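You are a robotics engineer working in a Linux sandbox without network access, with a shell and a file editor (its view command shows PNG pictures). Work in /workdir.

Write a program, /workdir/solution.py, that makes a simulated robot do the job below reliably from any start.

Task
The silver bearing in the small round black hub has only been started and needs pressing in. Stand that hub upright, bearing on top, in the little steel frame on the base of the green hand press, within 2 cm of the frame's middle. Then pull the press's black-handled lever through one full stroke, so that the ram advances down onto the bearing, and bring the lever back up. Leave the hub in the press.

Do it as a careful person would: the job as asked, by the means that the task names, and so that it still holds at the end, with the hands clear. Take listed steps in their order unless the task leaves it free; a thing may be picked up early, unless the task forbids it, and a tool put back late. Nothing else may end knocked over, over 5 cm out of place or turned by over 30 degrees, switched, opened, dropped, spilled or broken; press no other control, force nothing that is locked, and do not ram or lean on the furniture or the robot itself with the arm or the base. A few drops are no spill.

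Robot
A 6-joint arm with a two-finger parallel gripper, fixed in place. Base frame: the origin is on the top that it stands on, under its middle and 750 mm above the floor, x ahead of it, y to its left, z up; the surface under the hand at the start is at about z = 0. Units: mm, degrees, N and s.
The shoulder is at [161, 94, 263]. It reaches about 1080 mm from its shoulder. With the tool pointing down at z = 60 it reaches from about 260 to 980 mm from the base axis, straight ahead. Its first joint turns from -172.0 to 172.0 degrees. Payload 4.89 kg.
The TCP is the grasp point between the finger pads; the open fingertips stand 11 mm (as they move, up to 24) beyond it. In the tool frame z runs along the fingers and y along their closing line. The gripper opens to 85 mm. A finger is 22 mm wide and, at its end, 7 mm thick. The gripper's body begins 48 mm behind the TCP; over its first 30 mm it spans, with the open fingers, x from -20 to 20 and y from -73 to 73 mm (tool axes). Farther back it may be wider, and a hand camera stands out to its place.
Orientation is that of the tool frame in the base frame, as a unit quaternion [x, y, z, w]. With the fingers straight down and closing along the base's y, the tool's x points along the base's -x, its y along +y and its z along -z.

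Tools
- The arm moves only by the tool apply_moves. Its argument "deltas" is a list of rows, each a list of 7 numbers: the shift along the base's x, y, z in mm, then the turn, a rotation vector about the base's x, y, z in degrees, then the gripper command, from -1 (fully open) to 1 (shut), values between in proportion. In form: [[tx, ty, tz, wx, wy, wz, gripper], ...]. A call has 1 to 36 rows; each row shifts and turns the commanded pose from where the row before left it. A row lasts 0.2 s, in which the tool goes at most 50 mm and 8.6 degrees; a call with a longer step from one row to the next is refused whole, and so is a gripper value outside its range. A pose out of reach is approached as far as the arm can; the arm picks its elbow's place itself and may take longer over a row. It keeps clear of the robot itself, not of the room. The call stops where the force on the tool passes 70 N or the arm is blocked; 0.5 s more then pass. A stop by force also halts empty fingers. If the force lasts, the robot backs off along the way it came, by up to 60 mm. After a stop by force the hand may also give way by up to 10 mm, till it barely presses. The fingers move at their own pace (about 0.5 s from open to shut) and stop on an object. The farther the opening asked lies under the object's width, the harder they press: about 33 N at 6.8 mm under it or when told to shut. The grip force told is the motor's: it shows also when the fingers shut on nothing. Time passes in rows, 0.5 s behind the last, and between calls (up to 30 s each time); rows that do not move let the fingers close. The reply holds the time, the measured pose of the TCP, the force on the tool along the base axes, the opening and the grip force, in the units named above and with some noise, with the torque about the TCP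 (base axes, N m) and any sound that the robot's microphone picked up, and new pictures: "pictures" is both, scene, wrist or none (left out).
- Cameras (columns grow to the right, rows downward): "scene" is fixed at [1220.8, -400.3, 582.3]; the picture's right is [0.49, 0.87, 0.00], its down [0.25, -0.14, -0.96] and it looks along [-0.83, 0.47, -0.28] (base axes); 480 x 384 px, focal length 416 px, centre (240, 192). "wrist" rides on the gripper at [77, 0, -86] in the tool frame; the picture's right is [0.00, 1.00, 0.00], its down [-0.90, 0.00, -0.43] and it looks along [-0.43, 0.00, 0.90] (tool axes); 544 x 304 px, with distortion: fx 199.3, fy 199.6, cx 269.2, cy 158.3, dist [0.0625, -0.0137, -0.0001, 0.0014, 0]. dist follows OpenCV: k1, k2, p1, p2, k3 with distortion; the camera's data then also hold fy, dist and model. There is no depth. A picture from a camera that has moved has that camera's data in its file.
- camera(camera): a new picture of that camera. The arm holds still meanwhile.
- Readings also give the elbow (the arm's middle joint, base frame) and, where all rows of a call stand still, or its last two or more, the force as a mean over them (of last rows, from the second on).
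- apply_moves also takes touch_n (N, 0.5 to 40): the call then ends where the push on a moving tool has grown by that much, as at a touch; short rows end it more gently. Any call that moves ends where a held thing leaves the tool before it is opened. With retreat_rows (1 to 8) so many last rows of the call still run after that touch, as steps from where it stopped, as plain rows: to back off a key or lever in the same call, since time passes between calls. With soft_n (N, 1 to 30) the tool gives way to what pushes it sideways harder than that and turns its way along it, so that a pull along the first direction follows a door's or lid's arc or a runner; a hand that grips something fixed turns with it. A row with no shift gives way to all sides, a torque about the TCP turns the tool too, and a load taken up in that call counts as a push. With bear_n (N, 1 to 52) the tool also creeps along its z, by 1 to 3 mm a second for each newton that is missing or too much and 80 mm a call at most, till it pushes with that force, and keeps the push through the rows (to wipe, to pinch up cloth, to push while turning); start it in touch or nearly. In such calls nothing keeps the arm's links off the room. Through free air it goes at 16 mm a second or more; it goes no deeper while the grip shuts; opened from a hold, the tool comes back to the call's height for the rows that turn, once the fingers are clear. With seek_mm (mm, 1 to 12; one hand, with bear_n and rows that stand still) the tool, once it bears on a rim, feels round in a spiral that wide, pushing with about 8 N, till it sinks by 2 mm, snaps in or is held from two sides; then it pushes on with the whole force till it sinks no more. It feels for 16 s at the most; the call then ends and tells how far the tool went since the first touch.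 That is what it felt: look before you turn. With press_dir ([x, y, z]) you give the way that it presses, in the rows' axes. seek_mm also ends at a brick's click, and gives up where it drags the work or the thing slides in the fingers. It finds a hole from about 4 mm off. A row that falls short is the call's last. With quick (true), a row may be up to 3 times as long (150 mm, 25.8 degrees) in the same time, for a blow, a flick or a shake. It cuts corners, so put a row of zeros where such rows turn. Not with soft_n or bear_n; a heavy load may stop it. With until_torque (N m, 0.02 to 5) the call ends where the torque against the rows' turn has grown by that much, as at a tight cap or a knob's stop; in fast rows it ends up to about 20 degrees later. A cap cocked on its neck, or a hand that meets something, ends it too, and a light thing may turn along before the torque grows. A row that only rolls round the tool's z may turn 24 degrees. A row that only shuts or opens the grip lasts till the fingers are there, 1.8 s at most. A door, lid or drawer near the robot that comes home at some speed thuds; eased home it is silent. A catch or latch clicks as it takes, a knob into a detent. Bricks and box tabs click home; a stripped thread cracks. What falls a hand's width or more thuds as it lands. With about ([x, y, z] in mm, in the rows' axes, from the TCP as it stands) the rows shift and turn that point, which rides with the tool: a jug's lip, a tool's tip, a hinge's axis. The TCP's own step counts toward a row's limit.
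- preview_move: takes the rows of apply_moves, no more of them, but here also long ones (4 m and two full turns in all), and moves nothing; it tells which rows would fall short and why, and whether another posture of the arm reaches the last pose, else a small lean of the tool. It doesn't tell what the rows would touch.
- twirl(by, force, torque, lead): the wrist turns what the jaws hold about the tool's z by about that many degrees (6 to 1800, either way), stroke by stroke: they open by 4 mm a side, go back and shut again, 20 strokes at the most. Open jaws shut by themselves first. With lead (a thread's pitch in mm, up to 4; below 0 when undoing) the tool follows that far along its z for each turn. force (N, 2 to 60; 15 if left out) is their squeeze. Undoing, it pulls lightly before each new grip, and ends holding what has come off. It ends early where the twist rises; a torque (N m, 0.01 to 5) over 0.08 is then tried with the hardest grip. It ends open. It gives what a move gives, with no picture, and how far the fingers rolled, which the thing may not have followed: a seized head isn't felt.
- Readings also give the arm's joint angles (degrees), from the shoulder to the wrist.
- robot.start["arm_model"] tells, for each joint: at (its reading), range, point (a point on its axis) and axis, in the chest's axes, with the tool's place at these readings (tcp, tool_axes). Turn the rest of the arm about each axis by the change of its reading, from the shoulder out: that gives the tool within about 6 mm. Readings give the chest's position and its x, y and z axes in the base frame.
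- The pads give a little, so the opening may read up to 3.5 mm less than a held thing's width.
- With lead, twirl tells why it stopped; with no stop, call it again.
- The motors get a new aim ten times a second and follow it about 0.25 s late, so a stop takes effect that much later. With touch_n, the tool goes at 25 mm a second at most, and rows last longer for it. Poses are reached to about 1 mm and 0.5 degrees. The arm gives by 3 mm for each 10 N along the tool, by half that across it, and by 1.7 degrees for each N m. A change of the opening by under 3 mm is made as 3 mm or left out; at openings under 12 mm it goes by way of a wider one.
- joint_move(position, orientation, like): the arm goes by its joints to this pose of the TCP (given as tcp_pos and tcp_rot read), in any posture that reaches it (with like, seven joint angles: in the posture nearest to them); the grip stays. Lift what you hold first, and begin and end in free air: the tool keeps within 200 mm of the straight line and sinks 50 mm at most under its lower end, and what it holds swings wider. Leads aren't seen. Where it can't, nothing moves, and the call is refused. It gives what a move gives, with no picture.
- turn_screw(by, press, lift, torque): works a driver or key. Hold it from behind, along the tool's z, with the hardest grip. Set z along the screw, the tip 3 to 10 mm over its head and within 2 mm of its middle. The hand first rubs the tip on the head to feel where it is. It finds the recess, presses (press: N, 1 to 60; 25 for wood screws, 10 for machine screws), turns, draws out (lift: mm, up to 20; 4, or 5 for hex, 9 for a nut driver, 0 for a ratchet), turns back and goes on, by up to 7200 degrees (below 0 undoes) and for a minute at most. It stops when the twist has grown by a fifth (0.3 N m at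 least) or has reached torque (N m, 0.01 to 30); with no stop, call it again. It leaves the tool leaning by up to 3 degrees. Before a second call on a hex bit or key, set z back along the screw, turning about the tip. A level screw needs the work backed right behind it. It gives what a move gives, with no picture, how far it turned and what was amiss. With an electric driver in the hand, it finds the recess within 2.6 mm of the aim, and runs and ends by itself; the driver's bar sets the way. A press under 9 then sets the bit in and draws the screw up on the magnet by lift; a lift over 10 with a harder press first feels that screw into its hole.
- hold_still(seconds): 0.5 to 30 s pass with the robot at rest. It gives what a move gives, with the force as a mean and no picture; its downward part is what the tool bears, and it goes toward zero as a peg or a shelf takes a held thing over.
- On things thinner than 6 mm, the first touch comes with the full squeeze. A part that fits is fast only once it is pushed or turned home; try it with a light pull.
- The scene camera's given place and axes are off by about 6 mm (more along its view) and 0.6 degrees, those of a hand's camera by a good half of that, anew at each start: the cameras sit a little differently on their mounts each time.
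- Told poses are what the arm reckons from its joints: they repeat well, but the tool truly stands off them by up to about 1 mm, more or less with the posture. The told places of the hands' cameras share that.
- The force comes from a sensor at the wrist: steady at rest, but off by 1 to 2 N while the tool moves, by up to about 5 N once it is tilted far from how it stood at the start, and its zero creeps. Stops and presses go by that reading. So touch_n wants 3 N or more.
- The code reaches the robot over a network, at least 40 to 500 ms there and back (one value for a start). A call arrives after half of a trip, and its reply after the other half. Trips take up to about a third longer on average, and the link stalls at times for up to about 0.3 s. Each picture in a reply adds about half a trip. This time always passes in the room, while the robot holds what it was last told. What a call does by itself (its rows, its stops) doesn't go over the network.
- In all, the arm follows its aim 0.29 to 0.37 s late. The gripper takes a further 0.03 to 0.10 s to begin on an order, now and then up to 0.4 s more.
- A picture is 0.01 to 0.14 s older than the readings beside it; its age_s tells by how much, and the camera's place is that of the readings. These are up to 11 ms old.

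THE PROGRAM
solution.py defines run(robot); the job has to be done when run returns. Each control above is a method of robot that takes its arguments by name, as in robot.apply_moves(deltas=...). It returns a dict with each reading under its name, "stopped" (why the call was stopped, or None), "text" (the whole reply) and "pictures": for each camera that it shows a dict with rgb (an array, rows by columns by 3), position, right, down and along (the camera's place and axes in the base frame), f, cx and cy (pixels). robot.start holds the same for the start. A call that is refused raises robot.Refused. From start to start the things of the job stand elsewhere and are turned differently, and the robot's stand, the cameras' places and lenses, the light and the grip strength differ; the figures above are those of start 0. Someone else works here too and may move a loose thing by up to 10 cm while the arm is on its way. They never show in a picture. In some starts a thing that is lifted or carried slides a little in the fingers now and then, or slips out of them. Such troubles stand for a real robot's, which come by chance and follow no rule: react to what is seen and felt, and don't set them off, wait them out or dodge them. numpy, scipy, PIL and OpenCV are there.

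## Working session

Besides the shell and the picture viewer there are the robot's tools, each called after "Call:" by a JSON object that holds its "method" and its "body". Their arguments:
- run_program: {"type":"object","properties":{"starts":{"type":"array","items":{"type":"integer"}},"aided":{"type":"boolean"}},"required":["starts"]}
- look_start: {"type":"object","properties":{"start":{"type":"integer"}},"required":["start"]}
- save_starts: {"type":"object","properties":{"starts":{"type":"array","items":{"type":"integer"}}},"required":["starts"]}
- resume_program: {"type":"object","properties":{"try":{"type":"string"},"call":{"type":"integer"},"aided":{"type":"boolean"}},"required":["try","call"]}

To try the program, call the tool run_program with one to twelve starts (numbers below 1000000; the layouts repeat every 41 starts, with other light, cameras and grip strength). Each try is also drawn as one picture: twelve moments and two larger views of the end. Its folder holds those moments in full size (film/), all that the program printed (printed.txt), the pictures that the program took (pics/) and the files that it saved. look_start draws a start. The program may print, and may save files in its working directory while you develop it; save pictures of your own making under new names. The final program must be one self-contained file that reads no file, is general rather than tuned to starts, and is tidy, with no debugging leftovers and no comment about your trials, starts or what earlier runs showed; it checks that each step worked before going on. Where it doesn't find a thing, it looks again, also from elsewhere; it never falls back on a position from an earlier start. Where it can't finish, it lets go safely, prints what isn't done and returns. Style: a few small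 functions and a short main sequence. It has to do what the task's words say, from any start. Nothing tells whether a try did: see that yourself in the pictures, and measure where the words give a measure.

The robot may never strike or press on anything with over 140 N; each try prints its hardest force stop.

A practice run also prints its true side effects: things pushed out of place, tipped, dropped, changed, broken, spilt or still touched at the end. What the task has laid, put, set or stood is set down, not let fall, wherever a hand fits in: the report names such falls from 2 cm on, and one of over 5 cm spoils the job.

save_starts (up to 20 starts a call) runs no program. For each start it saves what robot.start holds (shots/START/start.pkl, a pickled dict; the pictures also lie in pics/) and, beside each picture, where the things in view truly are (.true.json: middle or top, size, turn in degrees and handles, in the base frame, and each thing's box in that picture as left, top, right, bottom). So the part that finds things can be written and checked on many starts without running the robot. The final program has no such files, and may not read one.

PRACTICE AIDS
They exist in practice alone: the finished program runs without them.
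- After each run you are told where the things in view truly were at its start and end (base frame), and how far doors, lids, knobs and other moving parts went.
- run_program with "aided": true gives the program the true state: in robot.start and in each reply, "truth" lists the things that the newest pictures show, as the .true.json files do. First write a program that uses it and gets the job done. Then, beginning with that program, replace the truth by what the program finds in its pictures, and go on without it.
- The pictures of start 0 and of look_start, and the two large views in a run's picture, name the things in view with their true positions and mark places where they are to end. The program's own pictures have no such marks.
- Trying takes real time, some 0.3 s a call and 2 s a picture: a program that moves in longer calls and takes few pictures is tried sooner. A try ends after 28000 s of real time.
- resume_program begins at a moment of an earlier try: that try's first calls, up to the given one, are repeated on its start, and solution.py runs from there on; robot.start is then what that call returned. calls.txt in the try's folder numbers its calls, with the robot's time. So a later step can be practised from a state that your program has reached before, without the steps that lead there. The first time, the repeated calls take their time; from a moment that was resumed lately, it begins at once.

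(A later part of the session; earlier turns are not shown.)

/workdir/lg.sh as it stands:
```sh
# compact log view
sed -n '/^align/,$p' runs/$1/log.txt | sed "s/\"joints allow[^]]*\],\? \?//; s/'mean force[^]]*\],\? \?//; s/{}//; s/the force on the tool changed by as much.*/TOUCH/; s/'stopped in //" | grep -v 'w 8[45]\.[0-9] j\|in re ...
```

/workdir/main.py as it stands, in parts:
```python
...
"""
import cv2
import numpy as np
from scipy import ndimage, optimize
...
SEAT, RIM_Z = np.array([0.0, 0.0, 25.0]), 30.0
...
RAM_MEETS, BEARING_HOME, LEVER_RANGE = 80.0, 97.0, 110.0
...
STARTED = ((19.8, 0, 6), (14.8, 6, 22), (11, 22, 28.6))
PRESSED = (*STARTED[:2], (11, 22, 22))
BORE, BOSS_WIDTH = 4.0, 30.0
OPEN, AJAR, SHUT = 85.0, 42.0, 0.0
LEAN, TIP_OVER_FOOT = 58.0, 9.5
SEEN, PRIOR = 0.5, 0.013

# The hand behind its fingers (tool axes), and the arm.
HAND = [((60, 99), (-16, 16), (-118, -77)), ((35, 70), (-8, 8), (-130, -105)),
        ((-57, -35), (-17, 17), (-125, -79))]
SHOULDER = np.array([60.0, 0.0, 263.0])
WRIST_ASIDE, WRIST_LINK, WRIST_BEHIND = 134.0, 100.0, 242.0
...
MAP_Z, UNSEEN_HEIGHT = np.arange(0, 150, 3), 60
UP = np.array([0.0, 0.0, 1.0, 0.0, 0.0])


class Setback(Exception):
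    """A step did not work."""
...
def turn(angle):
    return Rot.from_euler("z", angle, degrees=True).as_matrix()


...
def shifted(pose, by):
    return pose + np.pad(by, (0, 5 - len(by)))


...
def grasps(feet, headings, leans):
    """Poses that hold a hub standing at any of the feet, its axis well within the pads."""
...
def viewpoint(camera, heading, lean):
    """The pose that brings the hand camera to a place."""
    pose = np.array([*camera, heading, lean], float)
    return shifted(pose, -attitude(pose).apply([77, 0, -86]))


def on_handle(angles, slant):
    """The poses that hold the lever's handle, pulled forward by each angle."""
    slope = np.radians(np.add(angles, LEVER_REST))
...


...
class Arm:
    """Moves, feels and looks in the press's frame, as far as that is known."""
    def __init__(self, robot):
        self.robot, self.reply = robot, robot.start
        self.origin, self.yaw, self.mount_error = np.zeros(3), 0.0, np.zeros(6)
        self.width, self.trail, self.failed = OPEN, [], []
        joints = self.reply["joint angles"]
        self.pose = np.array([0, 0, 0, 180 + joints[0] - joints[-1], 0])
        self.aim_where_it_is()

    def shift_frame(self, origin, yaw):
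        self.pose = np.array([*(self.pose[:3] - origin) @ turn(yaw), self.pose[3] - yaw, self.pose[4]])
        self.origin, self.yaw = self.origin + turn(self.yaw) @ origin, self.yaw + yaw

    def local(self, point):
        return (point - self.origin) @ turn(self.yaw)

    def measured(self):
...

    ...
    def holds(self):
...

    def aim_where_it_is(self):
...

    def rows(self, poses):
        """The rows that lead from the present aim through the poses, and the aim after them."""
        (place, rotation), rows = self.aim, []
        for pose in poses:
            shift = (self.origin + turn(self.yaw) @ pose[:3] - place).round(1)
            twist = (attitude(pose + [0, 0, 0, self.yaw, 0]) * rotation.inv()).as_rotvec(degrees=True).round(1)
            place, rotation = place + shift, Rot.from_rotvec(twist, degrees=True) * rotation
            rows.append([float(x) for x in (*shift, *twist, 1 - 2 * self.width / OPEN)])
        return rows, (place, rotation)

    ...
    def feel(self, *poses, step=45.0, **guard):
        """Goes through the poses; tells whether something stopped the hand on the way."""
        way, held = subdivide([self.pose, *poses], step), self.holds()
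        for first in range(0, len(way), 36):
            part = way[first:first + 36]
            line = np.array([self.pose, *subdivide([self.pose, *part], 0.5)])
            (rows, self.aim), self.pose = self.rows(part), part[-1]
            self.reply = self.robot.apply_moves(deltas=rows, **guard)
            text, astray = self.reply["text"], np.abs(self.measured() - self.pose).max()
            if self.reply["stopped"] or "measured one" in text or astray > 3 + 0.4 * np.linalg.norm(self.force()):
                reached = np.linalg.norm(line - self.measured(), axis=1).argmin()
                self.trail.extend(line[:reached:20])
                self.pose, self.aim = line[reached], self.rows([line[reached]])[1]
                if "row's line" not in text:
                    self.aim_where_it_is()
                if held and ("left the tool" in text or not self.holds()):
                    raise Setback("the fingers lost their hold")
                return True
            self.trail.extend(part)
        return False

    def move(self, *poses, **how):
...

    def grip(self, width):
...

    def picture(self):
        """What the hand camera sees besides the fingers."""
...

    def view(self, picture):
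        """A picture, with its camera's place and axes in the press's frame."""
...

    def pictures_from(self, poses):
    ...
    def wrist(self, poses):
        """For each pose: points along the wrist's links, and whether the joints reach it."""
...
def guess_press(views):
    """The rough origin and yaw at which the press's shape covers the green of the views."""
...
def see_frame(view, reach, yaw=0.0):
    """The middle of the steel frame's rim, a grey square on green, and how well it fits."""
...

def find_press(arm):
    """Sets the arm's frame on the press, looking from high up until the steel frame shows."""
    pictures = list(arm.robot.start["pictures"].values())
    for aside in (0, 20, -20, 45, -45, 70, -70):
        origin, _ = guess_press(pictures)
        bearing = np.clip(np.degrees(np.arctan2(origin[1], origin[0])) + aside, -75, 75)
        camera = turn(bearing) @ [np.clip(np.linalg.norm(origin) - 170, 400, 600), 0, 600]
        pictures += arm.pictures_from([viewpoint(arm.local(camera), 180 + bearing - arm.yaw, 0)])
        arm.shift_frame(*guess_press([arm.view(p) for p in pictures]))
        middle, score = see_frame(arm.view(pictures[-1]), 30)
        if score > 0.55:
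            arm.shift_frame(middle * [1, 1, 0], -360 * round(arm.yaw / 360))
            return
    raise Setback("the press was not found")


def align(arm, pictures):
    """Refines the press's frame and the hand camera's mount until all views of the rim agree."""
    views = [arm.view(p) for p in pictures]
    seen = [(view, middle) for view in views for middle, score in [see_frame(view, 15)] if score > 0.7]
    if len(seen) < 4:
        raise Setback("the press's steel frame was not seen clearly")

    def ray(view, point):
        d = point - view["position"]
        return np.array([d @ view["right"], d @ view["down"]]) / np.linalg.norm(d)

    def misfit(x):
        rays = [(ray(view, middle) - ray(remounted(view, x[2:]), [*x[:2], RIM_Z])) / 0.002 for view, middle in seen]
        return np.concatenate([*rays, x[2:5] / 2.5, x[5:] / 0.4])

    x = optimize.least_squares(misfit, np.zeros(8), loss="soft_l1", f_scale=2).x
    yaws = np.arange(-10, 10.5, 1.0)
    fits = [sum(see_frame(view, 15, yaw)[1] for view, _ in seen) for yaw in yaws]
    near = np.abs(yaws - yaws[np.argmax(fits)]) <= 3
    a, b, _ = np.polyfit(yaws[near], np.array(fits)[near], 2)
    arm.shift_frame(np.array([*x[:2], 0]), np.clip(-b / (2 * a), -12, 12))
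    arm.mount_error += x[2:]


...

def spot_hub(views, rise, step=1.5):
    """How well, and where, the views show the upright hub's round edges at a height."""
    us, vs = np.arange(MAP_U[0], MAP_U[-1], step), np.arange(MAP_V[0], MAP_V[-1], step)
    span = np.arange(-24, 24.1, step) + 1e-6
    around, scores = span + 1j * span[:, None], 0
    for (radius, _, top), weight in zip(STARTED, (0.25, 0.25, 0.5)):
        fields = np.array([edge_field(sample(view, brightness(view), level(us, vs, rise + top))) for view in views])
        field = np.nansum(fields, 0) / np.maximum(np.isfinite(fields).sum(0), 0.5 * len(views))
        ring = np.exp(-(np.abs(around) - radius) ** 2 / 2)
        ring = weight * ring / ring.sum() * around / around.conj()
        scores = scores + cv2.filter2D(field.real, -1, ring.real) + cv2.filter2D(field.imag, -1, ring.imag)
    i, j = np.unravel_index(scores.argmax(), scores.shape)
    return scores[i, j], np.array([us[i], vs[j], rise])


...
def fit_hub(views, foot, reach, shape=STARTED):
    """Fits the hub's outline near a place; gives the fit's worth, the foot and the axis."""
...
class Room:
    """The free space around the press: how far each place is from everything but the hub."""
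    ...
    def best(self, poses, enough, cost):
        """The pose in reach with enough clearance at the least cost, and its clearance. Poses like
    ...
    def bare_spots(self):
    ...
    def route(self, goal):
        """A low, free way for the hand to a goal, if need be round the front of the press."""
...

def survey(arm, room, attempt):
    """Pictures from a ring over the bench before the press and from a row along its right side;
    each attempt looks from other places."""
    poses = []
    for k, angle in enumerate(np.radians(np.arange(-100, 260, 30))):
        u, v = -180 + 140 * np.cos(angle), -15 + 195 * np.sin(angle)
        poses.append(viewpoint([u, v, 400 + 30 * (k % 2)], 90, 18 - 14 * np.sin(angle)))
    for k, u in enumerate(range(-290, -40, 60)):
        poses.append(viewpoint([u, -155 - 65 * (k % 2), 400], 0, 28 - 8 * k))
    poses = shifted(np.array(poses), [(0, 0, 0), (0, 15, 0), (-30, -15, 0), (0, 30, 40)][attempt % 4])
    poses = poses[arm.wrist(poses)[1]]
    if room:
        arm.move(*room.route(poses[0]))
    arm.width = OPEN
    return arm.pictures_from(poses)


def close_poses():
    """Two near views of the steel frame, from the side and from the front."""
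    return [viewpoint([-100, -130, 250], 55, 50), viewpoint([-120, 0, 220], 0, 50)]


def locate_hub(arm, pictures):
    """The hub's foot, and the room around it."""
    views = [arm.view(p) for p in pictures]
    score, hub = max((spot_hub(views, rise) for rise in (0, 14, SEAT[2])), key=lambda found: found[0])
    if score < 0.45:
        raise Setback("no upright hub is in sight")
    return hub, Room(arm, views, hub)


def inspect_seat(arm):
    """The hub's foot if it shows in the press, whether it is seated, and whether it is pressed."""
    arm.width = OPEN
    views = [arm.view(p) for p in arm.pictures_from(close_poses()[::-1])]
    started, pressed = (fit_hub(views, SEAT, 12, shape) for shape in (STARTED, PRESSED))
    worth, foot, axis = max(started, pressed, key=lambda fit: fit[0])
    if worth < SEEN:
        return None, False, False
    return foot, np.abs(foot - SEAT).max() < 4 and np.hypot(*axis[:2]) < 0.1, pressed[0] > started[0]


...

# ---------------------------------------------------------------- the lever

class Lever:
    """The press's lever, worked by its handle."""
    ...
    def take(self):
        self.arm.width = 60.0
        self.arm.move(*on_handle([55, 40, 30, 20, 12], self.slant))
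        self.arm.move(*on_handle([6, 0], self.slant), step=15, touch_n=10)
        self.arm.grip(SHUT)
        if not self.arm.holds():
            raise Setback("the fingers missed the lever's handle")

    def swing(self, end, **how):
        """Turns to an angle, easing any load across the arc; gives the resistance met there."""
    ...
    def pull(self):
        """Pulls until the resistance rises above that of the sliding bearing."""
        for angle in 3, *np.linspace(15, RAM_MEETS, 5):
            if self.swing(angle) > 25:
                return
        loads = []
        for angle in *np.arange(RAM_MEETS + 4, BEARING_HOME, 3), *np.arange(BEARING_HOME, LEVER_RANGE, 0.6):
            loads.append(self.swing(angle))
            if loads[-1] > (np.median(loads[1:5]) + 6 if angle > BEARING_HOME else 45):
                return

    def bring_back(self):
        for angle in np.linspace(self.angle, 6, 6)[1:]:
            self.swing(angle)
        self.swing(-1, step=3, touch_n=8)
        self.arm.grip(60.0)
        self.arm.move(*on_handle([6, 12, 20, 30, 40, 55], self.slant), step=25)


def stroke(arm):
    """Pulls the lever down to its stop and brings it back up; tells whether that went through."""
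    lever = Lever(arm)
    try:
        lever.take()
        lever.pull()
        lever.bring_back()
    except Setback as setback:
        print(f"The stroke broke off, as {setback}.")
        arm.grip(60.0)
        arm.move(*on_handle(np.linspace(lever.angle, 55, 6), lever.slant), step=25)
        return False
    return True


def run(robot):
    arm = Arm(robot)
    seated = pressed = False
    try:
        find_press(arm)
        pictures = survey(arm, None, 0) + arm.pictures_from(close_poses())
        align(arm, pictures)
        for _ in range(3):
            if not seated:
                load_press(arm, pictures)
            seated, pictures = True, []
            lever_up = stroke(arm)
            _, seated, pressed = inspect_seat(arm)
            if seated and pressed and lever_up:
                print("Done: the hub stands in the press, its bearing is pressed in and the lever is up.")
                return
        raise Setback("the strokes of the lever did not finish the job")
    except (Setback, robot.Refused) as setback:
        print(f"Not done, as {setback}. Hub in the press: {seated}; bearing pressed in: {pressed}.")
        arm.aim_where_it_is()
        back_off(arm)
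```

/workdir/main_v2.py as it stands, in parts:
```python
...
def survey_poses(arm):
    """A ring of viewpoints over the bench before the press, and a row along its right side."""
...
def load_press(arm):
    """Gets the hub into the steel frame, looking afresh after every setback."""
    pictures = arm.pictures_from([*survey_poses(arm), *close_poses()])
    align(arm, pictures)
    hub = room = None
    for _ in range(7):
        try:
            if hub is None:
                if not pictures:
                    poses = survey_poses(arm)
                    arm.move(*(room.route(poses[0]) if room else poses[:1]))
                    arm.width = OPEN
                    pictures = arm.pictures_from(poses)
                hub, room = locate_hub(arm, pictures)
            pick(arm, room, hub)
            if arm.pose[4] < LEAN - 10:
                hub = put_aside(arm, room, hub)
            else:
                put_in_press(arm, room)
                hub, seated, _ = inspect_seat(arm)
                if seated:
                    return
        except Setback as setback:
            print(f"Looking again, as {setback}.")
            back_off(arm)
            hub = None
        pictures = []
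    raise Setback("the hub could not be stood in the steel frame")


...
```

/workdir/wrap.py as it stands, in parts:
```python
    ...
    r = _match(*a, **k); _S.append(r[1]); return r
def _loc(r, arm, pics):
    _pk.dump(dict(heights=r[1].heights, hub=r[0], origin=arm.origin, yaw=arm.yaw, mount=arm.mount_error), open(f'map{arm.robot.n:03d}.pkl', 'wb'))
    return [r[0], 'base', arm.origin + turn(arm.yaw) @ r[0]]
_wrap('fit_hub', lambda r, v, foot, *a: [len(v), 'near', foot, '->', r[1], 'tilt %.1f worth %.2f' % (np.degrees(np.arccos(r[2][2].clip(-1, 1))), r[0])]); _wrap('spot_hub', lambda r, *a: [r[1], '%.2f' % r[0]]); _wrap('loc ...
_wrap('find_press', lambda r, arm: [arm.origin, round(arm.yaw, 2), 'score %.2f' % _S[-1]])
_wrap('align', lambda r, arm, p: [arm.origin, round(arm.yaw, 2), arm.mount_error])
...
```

```bash
cd /workdir && python3 - <<'E'
s=open('main.py').read()
def rep(a,b):
    global s
    assert s.count(a)==1,(s.count(a),a)
    s=s.replace(a,b)
rep('''HAND = [((60, 99), (-16, 16), (-118, -77)), ((35, 70), (-8, 8), (-130, -105)),
        ((-57, -35), (-17, 17), (-125, -79))]''','''HAND = [((60, 80), (-16, 16), (-118, -77)), ((80, 99), (-16, 16), (-118, -89)),
        ((35, 70), (-8, 8), (-130, -105)), ((-57, -35), (-17, 17), (-125, -79))]''')
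rep('''LEAN, TIP_OVER_FOOT = 58.0, 9.5
SEEN, PRIOR = 0.5, 0.013
''','''LEAN, TIP_OVER_FOOT = 58.0, 9.5
ENTRY_Z, DEEPEST_U = 82.0, 7.0

# The least fit (0 to 1) at which the hub counts as seen, and what a fit loses for each mm and
# degree that it has the hub off its support.
SEEN, PRIOR = 0.5, 0.013
''')
rep('''        self.width, self.trail, self.failed = OPEN, [], []''','''        self.width, self.trail, self.failed, self.missed = OPEN, [], [], []''')
rep('''def spot_hub(views, rise, step=1.5):
    """How well, and where, the views show the upright hub's round edges at a height."""''','''def spot_hub(views, rise, doubtful, step=1.5):
    """How well, and where, the views show the upright hub's round edges at a height."""''')
rep('''    i, j = np.unravel_index(scores.argmax(), scores.shape)
    return scores[i, j], np.array([us[i], vs[j], rise])''','''    for u, v, _ in doubtful:
        scores -= 0.1 * (np.hypot(us[:, None] - u, vs - v) < 15)
    i, j = np.unravel_index(scores.argmax(), scores.shape)
    return scores[i, j], np.array([us[i], vs[j], rise])''')
rep('''max((spot_hub(views, rise) for rise in (0, 14, SEAT[2])), key=lambda found: found[0])
    if score < 0.45:''','''max((spot_hub(views, rise, arm.missed) for rise in (0, 14, SEAT[2])), key=lambda found: found[0])
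    if score < SEEN:''')
a=s.index('def inspect_seat'); b=s.index('# ---------------------------------------------------------------- the lever')
s=s[:a]+'''def inspect(arm, place):
    """The foot of the hub at a place in the press, whether it is seated, and whether it is pressed."""
    arm.width = OPEN
    views = [arm.view(p) for p in arm.pictures_from(close_poses()[::-1])]
    started, pressed = (fit_hub(views, place, 12, shape) for shape in (STARTED, PRESSED))
    worth, foot, axis = max(started, pressed, key=lambda fit: fit[0])
    if worth < SEEN:
        raise Setback("the hub does not show in the press")
    return foot, np.abs(foot - SEAT).max() < 4 and np.hypot(*axis[:2]) < 0.1, pressed[0] > started[0]


# ---------------------------------------------------------------- moving the hub

def in_press(place):
    return np.hypot(*place[:2]) < 45


def way_out(pose):
    """From a grasp up into free air; from under the press's head, low and backward."""
    if not in_press(pose):
        return [pose + 50 * UP]
    return [shifted(pose, turn(pose[3]) @ [back, 0, ENTRY_Z - pose[2]]) for back in (0, -70)]


def choose_grasp(room, hub):
    """A leaning grasp if there is room for one, else a steep one."""
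    poses = grasps(hub, np.arange(-30, 125, 5), [LEAN])
    pose, gap = room.best(poses, 0 if in_press(hub) else 16, 0.02 * np.abs(poses[:, 3]))
    if gap < 4 and not in_press(hub):
        poses = grasps(hub, np.arange(-60, 300, 5), [-20, -10, 0, 10, 20, 30])
        pose, gap = room.best(poses, 14, 0.015 * np.abs(poses[:, 3] - 45) + 0.05 * np.abs(poses[:, 4] - 10))
    if gap < -12:
        raise Setback("there is no room for the fingers around the hub")
    return pose


def last_look(arm, hub):
    """How far the hub stands from where it was seen, as it shows between the open fingers."""
    worth, now, _ = fit_hub([arm.view(arm.picture())], hub, 10)
    if worth < SEEN or np.linalg.norm((now - hub)[:2]) > 6:
        arm.missed.append(hub)
        raise Setback("the hub is not where it was seen")
    return (now - hub)[:2]


def pick(arm, room, hub):
    """Takes the hub by its boss and lifts it."""
    pose = choose_grasp(room, hub)
    arm.width = AJAR
    arm.move(*room.route(way_out(pose)[-1]))
    pose = shifted(pose, [min(DEEPEST_U - hub[0], 0)] if in_press(hub) else last_look(arm, hub))
    arm.move(*way_out(pose)[::-1], pose, step=10, touch_n=8)
    arm.grip(SHUT)
    if abs(arm.reply["gripper_width"] - BOSS_WIDTH) > 4:
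        raise Setback("the fingers did not close on the hub's boss")
    arm.move(*way_out(pose), step=20)


def lower(arm, pose):
    """Lowers the hub toward a pose until it rests; gives how far above the pose that was."""
    if not arm.feel(pose - 5 * UP, step=2, touch_n=4):
        raise Setback("the hub found nothing to stand on")
    return arm.measured()[2] - pose[2]


def release(arm):
    arm.grip(AJAR)
    arm.move(*way_out(arm.pose), step=15)


def put_aside(arm, room, hub):
    """Stands the hub on a bare spot where a leaning hand can take it; gives that spot."""
    poses = grasps(room.bare_spots(), np.arange(-15, 125, 15), [LEAN])
    if not len(poses):
        raise Setback("there is no bare spot on the bench to change the grip")
    detour = np.linalg.norm(poses[:, :2] - hub[:2], axis=1) + np.linalg.norm(poses[:, :2] - [-80, 0], axis=1)
    leaning, gap = room.best(poses, 10, 0.012 * detour + 0.01 * np.abs(poses[:, 3]))
    if gap < 4:
        raise Setback("there is no room on the bench to change the grip")
    spot = (leaning - grasps([0, 0, 0], [leaning[3]], [LEAN])[0])[:3]
    poses = grasps(spot, np.arange(-60, 300, 5), [arm.pose[4]])
    pose, _ = room.best(poses, 7, 0.05 * np.abs(poses[:, 3] - arm.pose[3]))
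    arm.move(*room.route(way_out(pose)[-1]), pose + 22 * UP, step=25)
    lower(arm, pose)
    release(arm)
    return spot


def put_in_press(arm, room):
    """Stands the hub in the steel frame; if it rests too high, feels around for the lowest place."""
    pose, rests = choose_grasp(room, SEAT), {}

    def rest_at(aside):
        aim = shifted(pose, aside)
        arm.move(way_out(arm.pose)[0], way_out(aim)[0], step=5)
        return lower(arm, aim)

    arm.move(*room.route(way_out(pose)[-1]), step=25)
    arm.move(way_out(pose)[0], step=10, touch_n=8)
    for aside in (0, 0), (3, 0), (-3, 0), (0, 3), (0, -3), (6, 0), (-6, 0):
        rests[aside] = rest_at(aside)
        if rests[aside] < 3.5:
            break
    else:
        rest_at(np.mean([aside for aside in rests if rests[aside] < min(rests.values()) + 2], 0))
    release(arm)
    return SEAT


def back_off(arm):
    """Takes whatever is held back to where it was gripped, lets go and leaves."""
    try:
        if arm.holds():
            arm.feel(*arm.trail[::-1], step=10, touch_n=10)
    except Setback as setback:
        print(f"While backing off, {setback}.")
    arm.grip(max(arm.width, AJAR))
    arm.feel(*(way_out(arm.pose) if arm.pose[2] < 150 else [shifted(arm.pose, [-60])]), step=15)


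def load_press(arm, pictures):
    """Gets the hub into the steel frame, looking afresh after every setback."""
    hub = room = None
    for attempt in range(10):
        try:
            if hub is None:
                hub, room = locate_hub(arm, pictures or survey(arm, room, attempt))
            else:
                pick(arm, room, hub)
                hub = put_in_press(arm, room) if arm.pose[4] > LEAN - 10 else put_aside(arm, room, hub)
            if in_press(hub):
                hub, seated, _ = inspect(arm, hub)
                if seated:
                    return
        except Setback as setback:
            print(f"Looking again, as {setback}.")
            back_off(arm)
            hub = None
        pictures = []
    raise Setback("the hub could not be stood in the steel frame")


'''+s[b:]
rep("for attempt in range(10):","for attempt in range(16):")
rep("_, seated, pressed = inspect_seat(arm)","_, seated, pressed = inspect(arm, SEAT)")
open('main.py','w').write(s)
w=open('wrap.py').read()
w=w.replace("inspect_seat","inspect")
open('wrap.py','w').write(w)
E
cat main.py wrap.py > solution.py; python3 -m pyflakes main.py 2>&1 | head
```

```text
python3.13: No module named pyflakes
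```

```bash
cd /workdir && python3 - <<'E'
s=open('main.py').read()
def rep(a,b):
    global s
    assert s.count(a)==1,(s.count(a),a)
    s=s.replace(a,b)
def between(a,b,new):
    global s
    i=s.index(a); j=s.index(b,i) if b else len(s)
    s=s[:i]+new+s[j:]
between('def find_press','def align','''def find_press(arm, attempt):
    """Sets the arm's frame on the press, looking from high up; each attempt from another side."""
    pictures = list(arm.robot.start["pictures"].values())
    origin, _ = guess_press(pictures)
    aside = (0, 20, -20, 45, -45, 70, -70)[attempt % 7]
    bearing = np.clip(np.degrees(np.arctan2(origin[1], origin[0])) + aside, -75, 75)
    camera = turn(bearing) @ [np.clip(np.linalg.norm(origin) - 170, 400, 600), 0, 600]
    pictures += arm.pictures_from([viewpoint(arm.local(camera), 180 + bearing - arm.yaw, 0)])
    arm.shift_frame(*guess_press(pictures))
    middle, score = see_frame(arm.view(pictures[-1]), 30)
    if score < 0.55:
        raise Setback("the press's steel frame is not in sight")
    arm.shift_frame(middle * [1, 1, 0], -360 * round(arm.yaw / 360))


''')
rep('''    def shift_frame(self, origin, yaw):
        self.pose = np.array([*(self.pose[:3] - origin) @ turn(yaw), self.pose[3] - yaw, self.pose[4]])
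        self.origin, self.yaw = self.origin + turn(self.yaw) @ origin, self.yaw + yaw
''','''    def set_frame(self, origin, yaw):
        place, heading = self.based(self.pose[:3]), self.pose[3] + self.yaw
        self.origin, self.yaw = origin * [1, 1, 0], yaw
        self.pose = np.array([*self.local(place), heading - yaw, self.pose[4]])

    def based(self, point):
        return self.origin + turn(self.yaw) @ point
''')
rep("(self.origin + turn(self.yaw) @ pose[:3] - place)","(self.based(pose[:3]) - place)")
rep("arm.shift_frame(*guess_press(pictures))","arm.set_frame(*guess_press(pictures))")
rep("arm.shift_frame(middle * [1, 1, 0], -360 * round(arm.yaw / 360))","arm.set_frame(arm.based(middle), arm.yaw)")
rep('''    arm.shift_frame(np.array([*x[:2], 0]), np.clip(-b / (2 * a), -12, 12))
    arm.mount_error += x[2:]''','''    arm.set_frame(arm.based([*x[:2], 0]), arm.yaw + np.clip(-b / (2 * a), -12, 12))
    arm.mount_error = x[2:]''')
rep('''all views of the rim agree."""
''','''all views of the rim agree."""
    arm.mount_error = np.zeros(6)
''')
rep('''        self.width, self.trail, self.failed, self.missed = OPEN, [], [], []''','''        self.width, self.room = OPEN, None
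        self.trail, self.failed, self.missed = [], [], []''')
between('def survey','def inspect','''def survey_poses(attempt):
    """A ring over the bench before the press and a row along its right side, elsewhere at each attempt."""
    poses = []
    for k, angle in enumerate(np.radians(np.arange(-100, 260, 30))):
        u, v = -180 + 140 * np.cos(angle), -15 + 195 * np.sin(angle)
        poses.append(viewpoint([u, v, 400 + 30 * (k % 2)], 90, 18 - 14 * np.sin(angle)))
    for k, u in enumerate(range(-290, -40, 60)):
        poses.append(viewpoint([u, -155 - 65 * (k % 2), 400], 0, 28 - 8 * k))
    return shifted(np.array(poses), [(0, 0, 0), (0, 15, 0), (-30, -15, 0), (0, 30, 40)][attempt % 4])


def close_poses():
    """Two near views of the steel frame, from the side and from the front."""
    return [viewpoint([-100, -130, 250], 55, 50), viewpoint([-120, 0, 220], 0, 50)]


def survey(arm, attempt):
    """Maps the room around the press; gives the hub's foot."""
    poses = survey_poses(attempt)
    poses = [*poses[arm.wrist(poses)[1]], *close_poses()]
    if arm.room:
        arm.move(*arm.room.route(poses[0]))
    pictures = arm.pictures_from(poses)
    align(arm, pictures)
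    views = [arm.view(p) for p in pictures]
    score, hub = max((spot_hub(views, rise, arm.missed) for rise in (0, 14, SEAT[2])), key=lambda found: found[0])
    if score < SEEN:
        raise Setback("no upright hub is in sight")
    arm.room = Room(arm, views, hub)
    return hub


''')
rep('''    arm.width = OPEN
    views = [arm.view(p) for p in arm.pictures_from(close''','''    views = [arm.view(p) for p in arm.pictures_from(close''')
rep('''        pictures = []
        for pose in filter''','''        self.width, pictures = OPEN, []
        for pose in filter''')
i=s.index('def in_press')
t=s[i:].replace("(arm, room, hub)","(arm, hub)").replace("(arm, room)","(arm)").replace("*room.route","*arm.room.route").replace("= choose_grasp(room,","= choose_grasp(arm.room,").replace("grasps(room.bare","grasps(arm.room.bare").replace("leaning, gap = room.best","leaning, gap = arm.room.best").replace("pose, _ = room.best","pose, _ = arm.room.best")
s=s[:i]+t
between('def back_off','# ---------------------------------------------------------------- the lever','''def load_press(arm, attempt):
    """Finds the hub and moves it, changing the grip on the way if need be, until it shows seated."""
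    hub = survey(arm, attempt)
    for _ in range(5):
        if in_press(hub):
            hub, seated, _ = inspect(arm, hub)
            if seated:
                return
        pick(arm, hub)
        hub = put_in_press(arm) if arm.pose[4] > LEAN - 10 else put_aside(arm, hub)
    raise Setback("the hub is not seated in the steel frame")


''')
rep('''        self.swing(-1, step=3, touch_n=8)
        self.arm.grip(60.0)
        self.arm.move(*on_handle([6, 12, 20, 30, 40, 55], self.slant), step=25)
''','''        self.swing(-1, step=3, touch_n=8)
        if self.arm.measured()[4] + self.slant > 4:
            raise Setback("the lever did not come all the way up")

    def leave(self):
        self.arm.grip(WIDE)
        self.arm.move(*on_handle(np.linspace(self.angle, 55, 9)[1:], self.slant), step=28)
''')
rep("self.arm.width = 60.0","self.arm.width = WIDE")
rep("OPEN, AJAR, SHUT = 85.0, 42.0, 0.0","OPEN, WIDE, AJAR, SHUT = 85.0, 60.0, 42.0, 0.0")
rep('''        """Pulls until the resistance rises above that of the sliding bearing."""
        for angle in 3, *np.linspace(15, RAM_MEETS, 5):
            if self.swing(angle) > 25:
                return
''','''        """Pulls until the resistance rises above that of the sliding bearing; gives the angle."""
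        for angle in 3, *np.linspace(15, RAM_MEETS, 5):
            if self.swing(angle) > 25:
                return angle
''')
rep('''else 45):
                return
''','''else 45):
                break
        return angle
''')
between('def stroke',None,'''def stroke(arm, attempt):
    """Pulls the lever down to its stop and brings it back up."""
    if attempt:
        load_press(arm, attempt)
    lever = Lever(arm)
    try:
        lever.take()
        end = lever.pull()
        lever.bring_back()
    finally:
        lever.leave()
    if end <= BEARING_HOME:
        raise Setback("the lever stopped short of a full stroke")


def confirm(arm, attempt):
    """Sees that the hub stands in the frame with its bearing flush."""
    _, seated, pressed = inspect(arm, SEAT, attempt)
    if not (seated and pressed):
        raise Setback("the hub does not show seated with its bearing flush")


# ---------------------------------------------------------------- the job

def back_off(arm):
    """Takes whatever is held back to where it was gripped, lets go and leaves."""
    if arm.holds():
        with suppress(Setback):
            arm.feel(*arm.trail[::-1], step=10, touch_n=10)
    way = way_out(arm.pose) if arm.pose[2] < 130 else arm.trail[:-4:-1]
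    arm.grip(max(arm.width, AJAR))
    arm.feel(*way, step=15)


def persist(arm, step):
    """Takes a step, afresh after every setback; tells whether it worked in the end."""
    for attempt in range(ATTEMPTS):
        try:
            step(arm, attempt)
            return True
        except Setback as setback:
            print(f"Setback: {setback}.")
            back_off(arm)
    return False


def run(robot):
    arm = Arm(robot)
    to_do = {"finding the press": find_press, "standing the hub in its frame": load_press,
             "the lever's stroke": stroke, "the check that the bearing is in": confirm}
    for name, step in list(to_do.items()):
        if not persist(arm, step):
            print(f"Not done: {', '.join(to_do)}.")
            return
        del to_do[name]
    print("Done: the hub stands in the press, its bearing is pressed in and the lever is up.")
''')
rep('"""\nimport cv2','"""\nfrom contextlib import suppress\n\nimport cv2')
rep("UP = np.array([0.0, 0.0, 1.0, 0.0, 0.0])\n","\nUP = np.array([0.0, 0.0, 1.0, 0.0, 0.0])\nATTEMPTS = 7\n")
rep('''def close_poses():
    """Two near views of the steel frame, from the side and from the front."""
    return [viewpoint([-100, -130, 250], 55, 50), viewpoint([-120, 0, 220], 0, 50)]''','''def close_poses(attempt):
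    """Two near views of the steel frame, from the side and from the front."""
    aside = np.array([-8, 8, 5]) * (attempt % 4)
    return [viewpoint(aside + [-100, -130, 250], 55, 50), viewpoint(aside + [-120, 0, 220], 0, 50)]''')
rep("*close_poses()]","*close_poses(attempt)]"); rep("close_poses()[::-1]","close_poses(attempt)[::-1]")
rep("def inspect(arm, place):","def inspect(arm, place, attempt):"); rep("inspect(arm, hub)","inspect(arm, hub, attempt)")
open('main.py','w').write(s)
w=open('wrap.py').read()
w=w.replace("def _loc(r, arm, pics):","def _loc(r, arm, pics):\n    r = (r, arm.room)").replace("'locate_hub'","'survey'").replace("lambda r, arm: [arm.origin","lambda r, arm, a: [arm.origin")
open('wrap.py','w').write(w)
E
sed -i 's/\^locate_hub/^survey/' lg.sh
python3 -c "
from main import *
print(close_poses(0))"; grep -n "Refused" main.py
```

```text
[array([ -90.60184905, -116.57804945,  135.73484345,   55.        ,
         50.        ]), array([-1.03614824e+02, -9.42978035e-15,  1.05734843e+02,  0.00000000e+00,
        5.00000000e+01])]
```

```bash
cd /workdir && python3 - <<'E'
s=open('main.py').read()
def rep(a,b):
    global s
    assert s.count(a)==1,(s.count(a),a)
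    s=s.replace(a,b)
rep('''            (rows, self.aim), self.pose = self.rows(part), part[-1]
            self.reply = self.robot.apply_moves(deltas=rows, **guard)
''','''            rows, aim = self.rows(part)
            self.reply, self.pose, self.aim = self.robot.apply_moves(deltas=rows, **guard), part[-1], aim
''')
rep("        except Setback as setback:\n            print(f\"Setback","        except (Setback, arm.robot.Refused) as setback:\n            print(f\"Setback")
rep("np.linspace(self.angle, 55, 9)[1:]","np.linspace(self.arm.pose[4] + self.slant, 55, 9)[1:]")
open('main.py','w').write(s)
E
cat main.py wrap.py > solution.py; for r in runs/01[0125]_*; do echo -n "$(sed '/^find_press/q' $r/log.txt | grep -c ' pic '):$(grep ^find_press $r/log.txt | grep -o 'score [0-9.]*' | cut -c7-) "; done
```

```text
2:0.65 2:0.63 2:0.62 2:0.63 2:0.65 2:0.80 3:0.68 2:0.69 2:0.63 2:0.68 2:0.60 2:0.66 2:0.66 2:0.71 2:0.65 2:0.81 2:0.66 2:0.64 2:0.66 2:0.66 2:0.69 2:0.67 2:0.68 2:0.65 2:0.63 2:0.71 2:0.65 2:0.66 2:0.66 2:0.69 
```

Call:
{"method": "run_program", "body": {"starts": [16,27,28,29], "aided": true}}

```text
start 16: the program ran to its end; ended at 153 s after 138 calls; force stops 0; side effects: none; picture: runs/016_start16/film.png
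truly, at the start (base frame, mm): red-dot spindle hub middle [311.0, -330.0, 11.0], turned -90.0 degrees; press anvil top [500.0, -370.0, 25.0], turned -90.0 degrees; press lever middle [567.0, -410.0, 326.0], turned to -0.0 degrees (shut 0.0, open 110.0); press ram middle [500.0, -370.0, 165.0], slid to 0.0 (shut 0.0, open 50.0)
truly, at the end (base frame, mm): red-dot spindle hub middle [501.0, -371.0, 36.0], turned -115.0 degrees; press anvil top [500.0, -370.0, 25.0], turned -90.0 degrees; press lever middle [567.0, -410.0, 326.0], turned to -0.0 degrees (shut 0.0, open 110.0); lid middle [434.0, -485.0, 41.0], turned -90.0 degrees; parts tub middle [434.0, -485.0, 21.0], turned -90.0 degrees; white spacer middle [347.0, -438.0, 18.0], turned -90.0 degrees; press ram middle [500.0, -370.0, 165.0], slid to 0.0 (shut 0.0, open 50.0); white spacer middle [368.0, -401.0, 18.0], turned -90.0 degrees; red-dot hub bearing middle [501.0, -371.0, 43.0], slid to 6.6 (shut 0.0, open 7.0); white spacer middle [356.0, -359.0, 18.0], turned -90.0 degrees; white spacer middle [377.0, -336.0, 18.0], turned -90.0 degrees; alcohol pad middle [276.0, -600.0, 7.0], turned -90.0 degrees; white spacer middle [352.0, -298.0, 18.0], turned -90.0 degrees; white spacer middle [366.0, -272.0, 18.0], turned -90.0 degrees; curing box drawer middle [538.0, -720.0, 34.0], slid to 0.0 (shut 0.0, open 170.0); insulating tape middle [720.0, -400.0, 10.0], turned -90.0 degrees
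truly, parts that move: press lever turns from 0 (shut) to 110 (open) degrees: -0 at the start, -0 to 99.8 on the way, -0 at the end; press ram slides from 0 (shut) to 50 (open) mm: 0 at the start, 0 to 43.5 on the way, 0 at the end; motor clamp pads slides from 0 (shut) to 4 (open) mm: -0 at the start, -0 to -0 on the way, -0 at the end; motor clamp turns from 0 (shut) to 95 (open) degrees: 95 at the start, 95 to 95 on the way, 95 at the end; curing box drawer slides from 0 (shut) to 170 (open) mm: 0 at the start, 0 to 0 on the way, 0 at the end; red-dot hub bearing slides from 0 (shut) to 7 (open) mm: 0 at the start, 0 to 6.6 on the way, 6.6 at the end; curing box start button slides from 0 (shut) to 4 (open) mm: -0 at the start, -0 to -0 on the way, -0 at the end; colour dial turns from 0 (shut) to 200 (open) degrees: 0 at the start, 0 to 0 on the way, 0 at the end
Setback: the press's steel frame is not in sight.
Done: the hub stands in the press, its bearing is pressed in and the lever is up.

start 27: the program ran to its end; ended at 181 s after 182 calls; force stops 0; side effects: none; picture: runs/016_start27/film.png
truly, at the start (base frame, mm): red-dot spindle hub middle [389.0, -239.0, 11.0], turned 52.0 degrees; press anvil top [686.0, -49.0, 25.0], turned -45.0 degrees; press lever middle [762.0, -30.0, 326.0], turned to -0.0 degrees (shut 0.0, open 110.0)
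truly, at the end (base frame, mm): red-dot spindle hub middle [686.0, -51.0, 36.0], turned 46.0 degrees; press anvil top [686.0, -49.0, 25.0], turned -45.0 degrees; press lever middle [762.0, -30.0, 326.0], turned to -0.0 degrees (shut 0.0, open 110.0); lid middle [721.0, -176.0, 41.0], turned -45.0 degrees; white spacer middle [627.0, -205.0, 18.0], turned -45.0 degrees; press ram middle [686.0, -49.0, 165.0], slid to 0.0 (shut 0.0, open 50.0); white spacer middle [615.0, -164.0, 18.0], turned -45.0 degrees; red-dot hub bearing middle [686.0, -51.0, 43.0], slid to 6.6 (shut 0.0, open 7.0); white spacer middle [577.0, -143.0, 18.0], turned -45.0 degrees; white spacer middle [576.0, -111.0, 18.0], turned -45.0 degrees; alcohol pad middle [690.0, -370.0, 7.0], turned -45.0 degrees; white spacer middle [531.0, -102.0, 18.0], turned -45.0 degrees; board brush middle [622.0, -396.0, 17.0], turned -45.0 degrees; white spacer middle [523.0, -74.0, 18.0], turned -45.0 degrees; curing box drawer middle [961.0, -270.0, 34.0], slid to 0.0 (shut 0.0, open 170.0); sponge middle [707.0, -488.0, 15.0]
truly, parts that move: press lever turns from 0 (shut) to 110 (open) degrees: -0 at the start, -0 to 99.8 on the way, -0 at the end; press ram slides from 0 (shut) to 50 (open) mm: 0 at the start, 0 to 43.5 on the way, 0 at the end; motor clamp turns from 0 (shut) to 95 (open) degrees: 95 at the start, 95 to 95 on the way, 95 at the end; motor clamp pads slides from 0 (shut) to 4 (open) mm: -0 at the start, -0 to -0 on the way, -0 at the end; curing box drawer slides from 0 (shut) to 170 (open) mm: 0 at the start, 0 to 0 on the way, 0 at the end; curing box start button slides from 0 (shut) to 4 (open) mm: -0 at the start, -0 to -0 on the way, -0 at the end; colour dial turns from 0 (shut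) to 200 (open) degrees: 0 at the start, 0 to 0 on the way, 0 at the end; red-dot hub bearing slides from 0 (shut) to 7 (open) mm: 0 at the start, 0 to 6.6 on the way, 6.6 at the end
Setback: the press's steel frame is not in sight.
Setback: the fingers lost their hold.
Done: the hub stands in the press, its bearing is pressed in and the lever is up.

start 28: the program ran to its end; ended at 221 s after 206 calls; force stops 0; side effects: none; picture: runs/016_start28/film.png
truly, at the start (base frame, mm): red-dot spindle hub middle [422.0, 20.0, 11.0], turned -42.0 degrees; press anvil top [615.0, 92.0, 25.0], turned -45.0 degrees; press lever middle [691.0, 111.0, 326.0], turned to -0.0 degrees (shut 0.0, open 110.0); press ram middle [615.0, 92.0, 165.0], slid to 0.0 (shut 0.0, open 50.0)
truly, at the end (base frame, mm): red-dot spindle hub middle [613.0, 91.0, 36.0], turned -32.0 degrees; press anvil top [615.0, 92.0, 25.0], turned -45.0 degrees; press lever middle [691.0, 111.0, 326.0], turned to -0.0 degrees (shut 0.0, open 110.0); lid middle [656.0, -30.0, 41.0], turned -45.0 degrees; parts tub middle [656.0, -30.0, 21.0], turned -45.0 degrees; white spacer middle [561.0, -58.0, 18.0], turned -45.0 degrees; press ram middle [615.0, 92.0, 165.0], slid to 0.0 (shut 0.0, open 50.0); white spacer middle [550.0, -17.0, 18.0], turned -45.0 degrees; red-dot hub bearing middle [613.0, 91.0, 43.0], slid to 6.6 (shut 0.0, open 7.0); white spacer middle [512.0, 4.0, 18.0], turned -45.0 degrees; white spacer middle [511.0, 35.0, 18.0], turned -45.0 degrees; white spacer middle [466.0, 45.0, 18.0], turned -45.0 degrees; board brush middle [552.0, -255.0, 17.0], turned -45.0 degrees; white spacer middle [457.0, 73.0, 18.0], turned -45.0 degrees; curing box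 drawer middle [890.0, -129.0, 34.0], slid to 0.0 (shut 0.0, open 170.0); insulating tape middle [792.0, 226.0, 10.0], turned -45.0 degrees
truly, parts that move: press lever turns from 0 (shut) to 110 (open) degrees: -0 at the start, -0 to 99.7 on the way, -0 at the end; press ram slides from 0 (shut) to 50 (open) mm: 0 at the start, 0 to 43.5 on the way, 0 at the end; motor clamp pads slides from 0 (shut) to 4 (open) mm: -0 at the start, -0 to -0 on the way, -0 at the end; curing box drawer slides from 0 (shut) to 170 (open) mm: 0 at the start, 0 to 0 on the way, 0 at the end; curing box start button slides from 0 (shut) to 4 (open) mm: -0 at the start, -0 to -0 on the way, -0 at the end; red-dot hub bearing slides from 0 (shut) to 7 (open) mm: 0 at the start, 0 to 6.6 on the way, 6.6 at the end; colour dial turns from 0 (shut) to 200 (open) degrees: 0 at the start, 0 to 0 on the way, 0 at the end
Setback: the press's steel frame is not in sight.
Setback: the fingers did not close on the hub's boss.
Done: the hub stands in the press, its bearing is pressed in and the lever is up.

start 29: the program ran to its end; ended at 191 s after 141 calls; force stops 0; side effects: none; picture: runs/016_start29/film.png
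truly, at the start (base frame, mm): red-dot spindle hub middle [441.0, -297.0, 11.0], turned 179.0 degrees; press anvil top [500.0, -370.0, 25.0], turned -90.0 degrees; press lever middle [567.0, -410.0, 326.0], turned to -0.0 degrees (shut 0.0, open 110.0); motor clamp pads middle [602.0, 110.0, 168.0], slid to -0.0 (shut 0.0, open 4.0); motor clamp middle [617.0, 110.0, 163.0], turned to 95.0 degrees (shut 0.0, open 95.0); motor clamp catch middle [470.0, 110.0, 107.0], slid to -0.0 (shut 0.0, open 9.0)
truly, at the end (base frame, mm): red-dot spindle hub middle [500.0, -370.0, 36.0], turned -134.0 degrees; press anvil top [500.0, -370.0, 25.0], turned -90.0 degrees; press lever middle [567.0, -410.0, 326.0], turned to -0.0 degrees (shut 0.0, open 110.0); lid middle [440.0, -485.0, 41.0], turned -90.0 degrees; parts tub middle [440.0, -485.0, 21.0], turned -90.0 degrees; white spacer middle [353.0, -438.0, 18.0], turned -90.0 degrees; press ram middle [500.0, -370.0, 165.0], slid to 0.0 (shut 0.0, open 50.0); white spacer middle [374.0, -401.0, 18.0], turned -90.0 degrees; red-dot hub bearing middle [500.0, -370.0, 43.0], slid to 6.6 (shut 0.0, open 7.0); white spacer middle [362.0, -359.0, 18.0], turned -90.0 degrees; white spacer middle [383.0, -336.0, 18.0], turned -90.0 degrees; alcohol pad middle [276.0, -600.0, 7.0], turned -90.0 degrees; white spacer middle [358.0, -298.0, 18.0], turned -90.0 degrees; board brush middle [210.0, -570.0, 17.0], turned -90.0 degrees; white spacer middle [372.0, -272.0, 18.0], turned -90.0 degrees; curing box drawer middle [538.0, -720.0, 34.0], slid to 0.0 (shut 0.0, open 170.0)
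truly, parts that move: press lever turns from 0 (shut) to 110 (open) degrees: -0 at the start, -0 to 99.7 on the way, -0 at the end; motor clamp pads slides from 0 (shut) to 4 (open) mm: -0 at the start, -0 to -0 on the way, -0 at the end; motor clamp turns from 0 (shut) to 95 (open) degrees: 95 at the start, 95 to 95 on the way, 95 at the end; motor clamp catch slides from 0 (shut) to 9 (open) mm: -0 at the start, -0 to -0 on the way, -0 at the end; press ram slides from 0 (shut) to 50 (open) mm: 0 at the start, 0 to 43.5 on the way, 0 at the end; curing box drawer slides from 0 (shut) to 170 (open) mm: 0 at the start, 0 to 0 on the way, 0 at the end; curing box start button slides from 0 (shut) to 4 (open) mm: -0 at the start, -0 to -0 on the way, -0 at the end; red-dot hub bearing slides from 0 (shut) to 7 (open) mm: 0 at the start, 0 to 6.6 on the way, 6.6 at the end
Setback: the press's steel frame is not in sight.
Done: the hub stands in the press, its bearing is pressed in and the lever is up.
```

```bash
cd /workdir && python3 mont.py /tmp/a.jpg 2 1 $(for s in 16 27 28; do ls runs/016_start$s/pics/*_wrist.png | sed -n '2,3p'; done); head -8 runs/016_start16/log.txt | cut -c1-200; for s in 16 27; do bash lg.sh 016_start$s | grep -v "^best\|^fit_hub 2\|^inspect" | cut -c1-140; done
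```

```text
   # 1 preview every row is in reach
   # 2 2.3 6 at [430.0, -315.9, 514.1] aim [450.6, -248.3, 552.4, 180.0, -0.1] g 0.0 F [-0.1, 0.3, 0.3] w 85.2 j [-56, -2, 0, 82, 80, 90, -20]  
   # 3 pic [([311.0, -330.0, 11.0], 0)] | [311.0, -330.0, 0.0]
find_press SETBACK the press's steel frame is not in sight
   # 4 3.8 1 at [-71.1, 52.1, 514.2] aim [-70.9, 52.1, 514.0, 143.7, 0.0] g 0.1 F [-0.4, 0.3, 0.2] w 85.2 j [-56, -2, 0, 82, 80, 90, -20]  
   # 5 8.8 36 at [154.2, -113.2, 512.8] aim [-70.9, 52.1, 514.0, 143.7, 0.0] g 0.1 F [-1.0, 0.0, 0.6] w 85.2 j [-49, 52, 0, 1, 54, 90, -12]  {'out of reach, approached as far as the arm can': 'row 20 
back_off None (0.0s)
   # 6 preview every row is in reach
align [500,-370.5,0] -0.18 [-0.3,1.5,1.7,0.2,-0.1,0.2]
spot_hub [-190.5,33,14] 0.43
fit_hub 1 near [-189,39,0] -> [-189.7,39,1] tilt 0.5 worth 0.97   # 70 T tilt 0)] | [-189.1,39.9,0]
lower 0.2814157129579158
put_aside [-116,-164,0]
fit_hub 1 near [-116,-164,0] -> [-116.2,-164.8,1.5] tilt 0.7 worth 1.09   # 84 T tilt 0)] | [-116.5,-163.9,0]
lower 0.48332786491561563
put_in_press [0,0,25]
align [687,-49.8,0] 44.86 [-0.5,0.3,-4.4,0.1,-0.6,0]
fit_hub 1 near [-340.5,75,0] -> [-342.6,75.8,0.5] tilt 0.5 worth 1.09   # 63 T tilt 0)] | [-344.7,76.1,0]
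   # 66 56.7 3 at [-351.8,75.9,81.3] aim [-352,75.8,31,0,58] g 29.7 F [4,2,-2.6] w 0.0  {row 3': 'the held thing left the tool; the commande
pick SETBACK the fingers lost their hold
align [687,-49.5,0] 44.83 [-0.5,0.4,-4.4,0,-0.6,0]
fit_hub 1 near [-345,73.5,0] -> [-347.6,74.7,0.5] tilt 0.5 worth 1.08   # 128 T tilt 0)] | [-350.6,74.2,0]
lower 0.6833278649156043
put_in_press [0,0,25]
```

View /tmp/a.jpg

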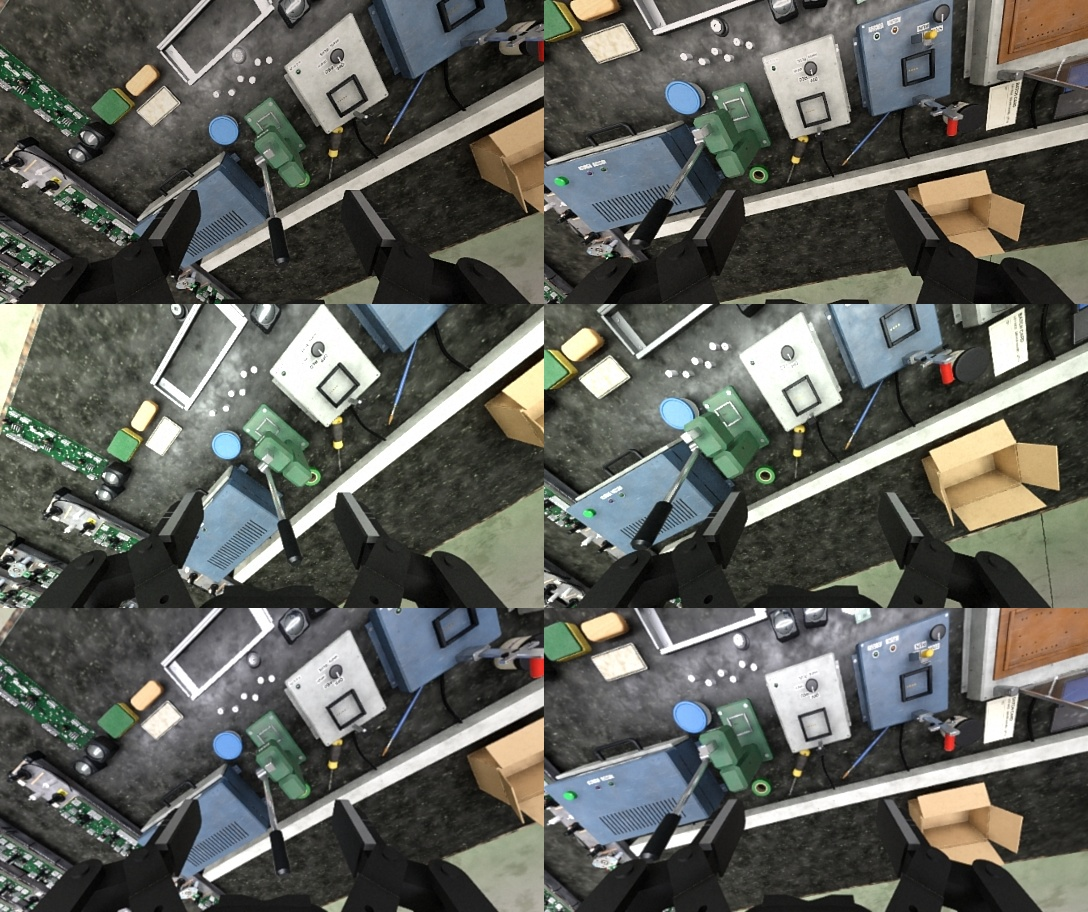

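```bash
cd /workdir && python3 - <<'E'
s=open('main.py').read()
def rep(a,b):
    global s
    assert s.count(a)==1,(s.count(a),a)
    s=s.replace(a,b)
rep("self.origin, self.yaw = origin * [1, 1, 0], yaw","self.origin, self.yaw, self.trail = origin * [1, 1, 0], yaw, []")
rep('''    arm.set_frame(*guess_press(pictures))
''','''    arm.set_frame(*guess_press(pictures))
    pictures += arm.pictures_from([viewpoint([-280, 0, 600], arm.pose[3], 0)])
''')
open('main.py','w').write(s)
E
cat > test_rim.py <<'E'

def run(robot):
    arm = Arm(robot); arm.set_frame(np.array([500,-370.5,0]), 0.0); arm.width = AJAR
    arm.pose[3] = 0; arm.aim_where_it_is()
    arm.move(np.array([-130,0,130,0,58.]), np.array([-200,-100,280,60,35.]))
    print(persist(arm, load_press))
E
cat main.py test_rim.py wrap.py > solution.py
```

```text
(no output)
```

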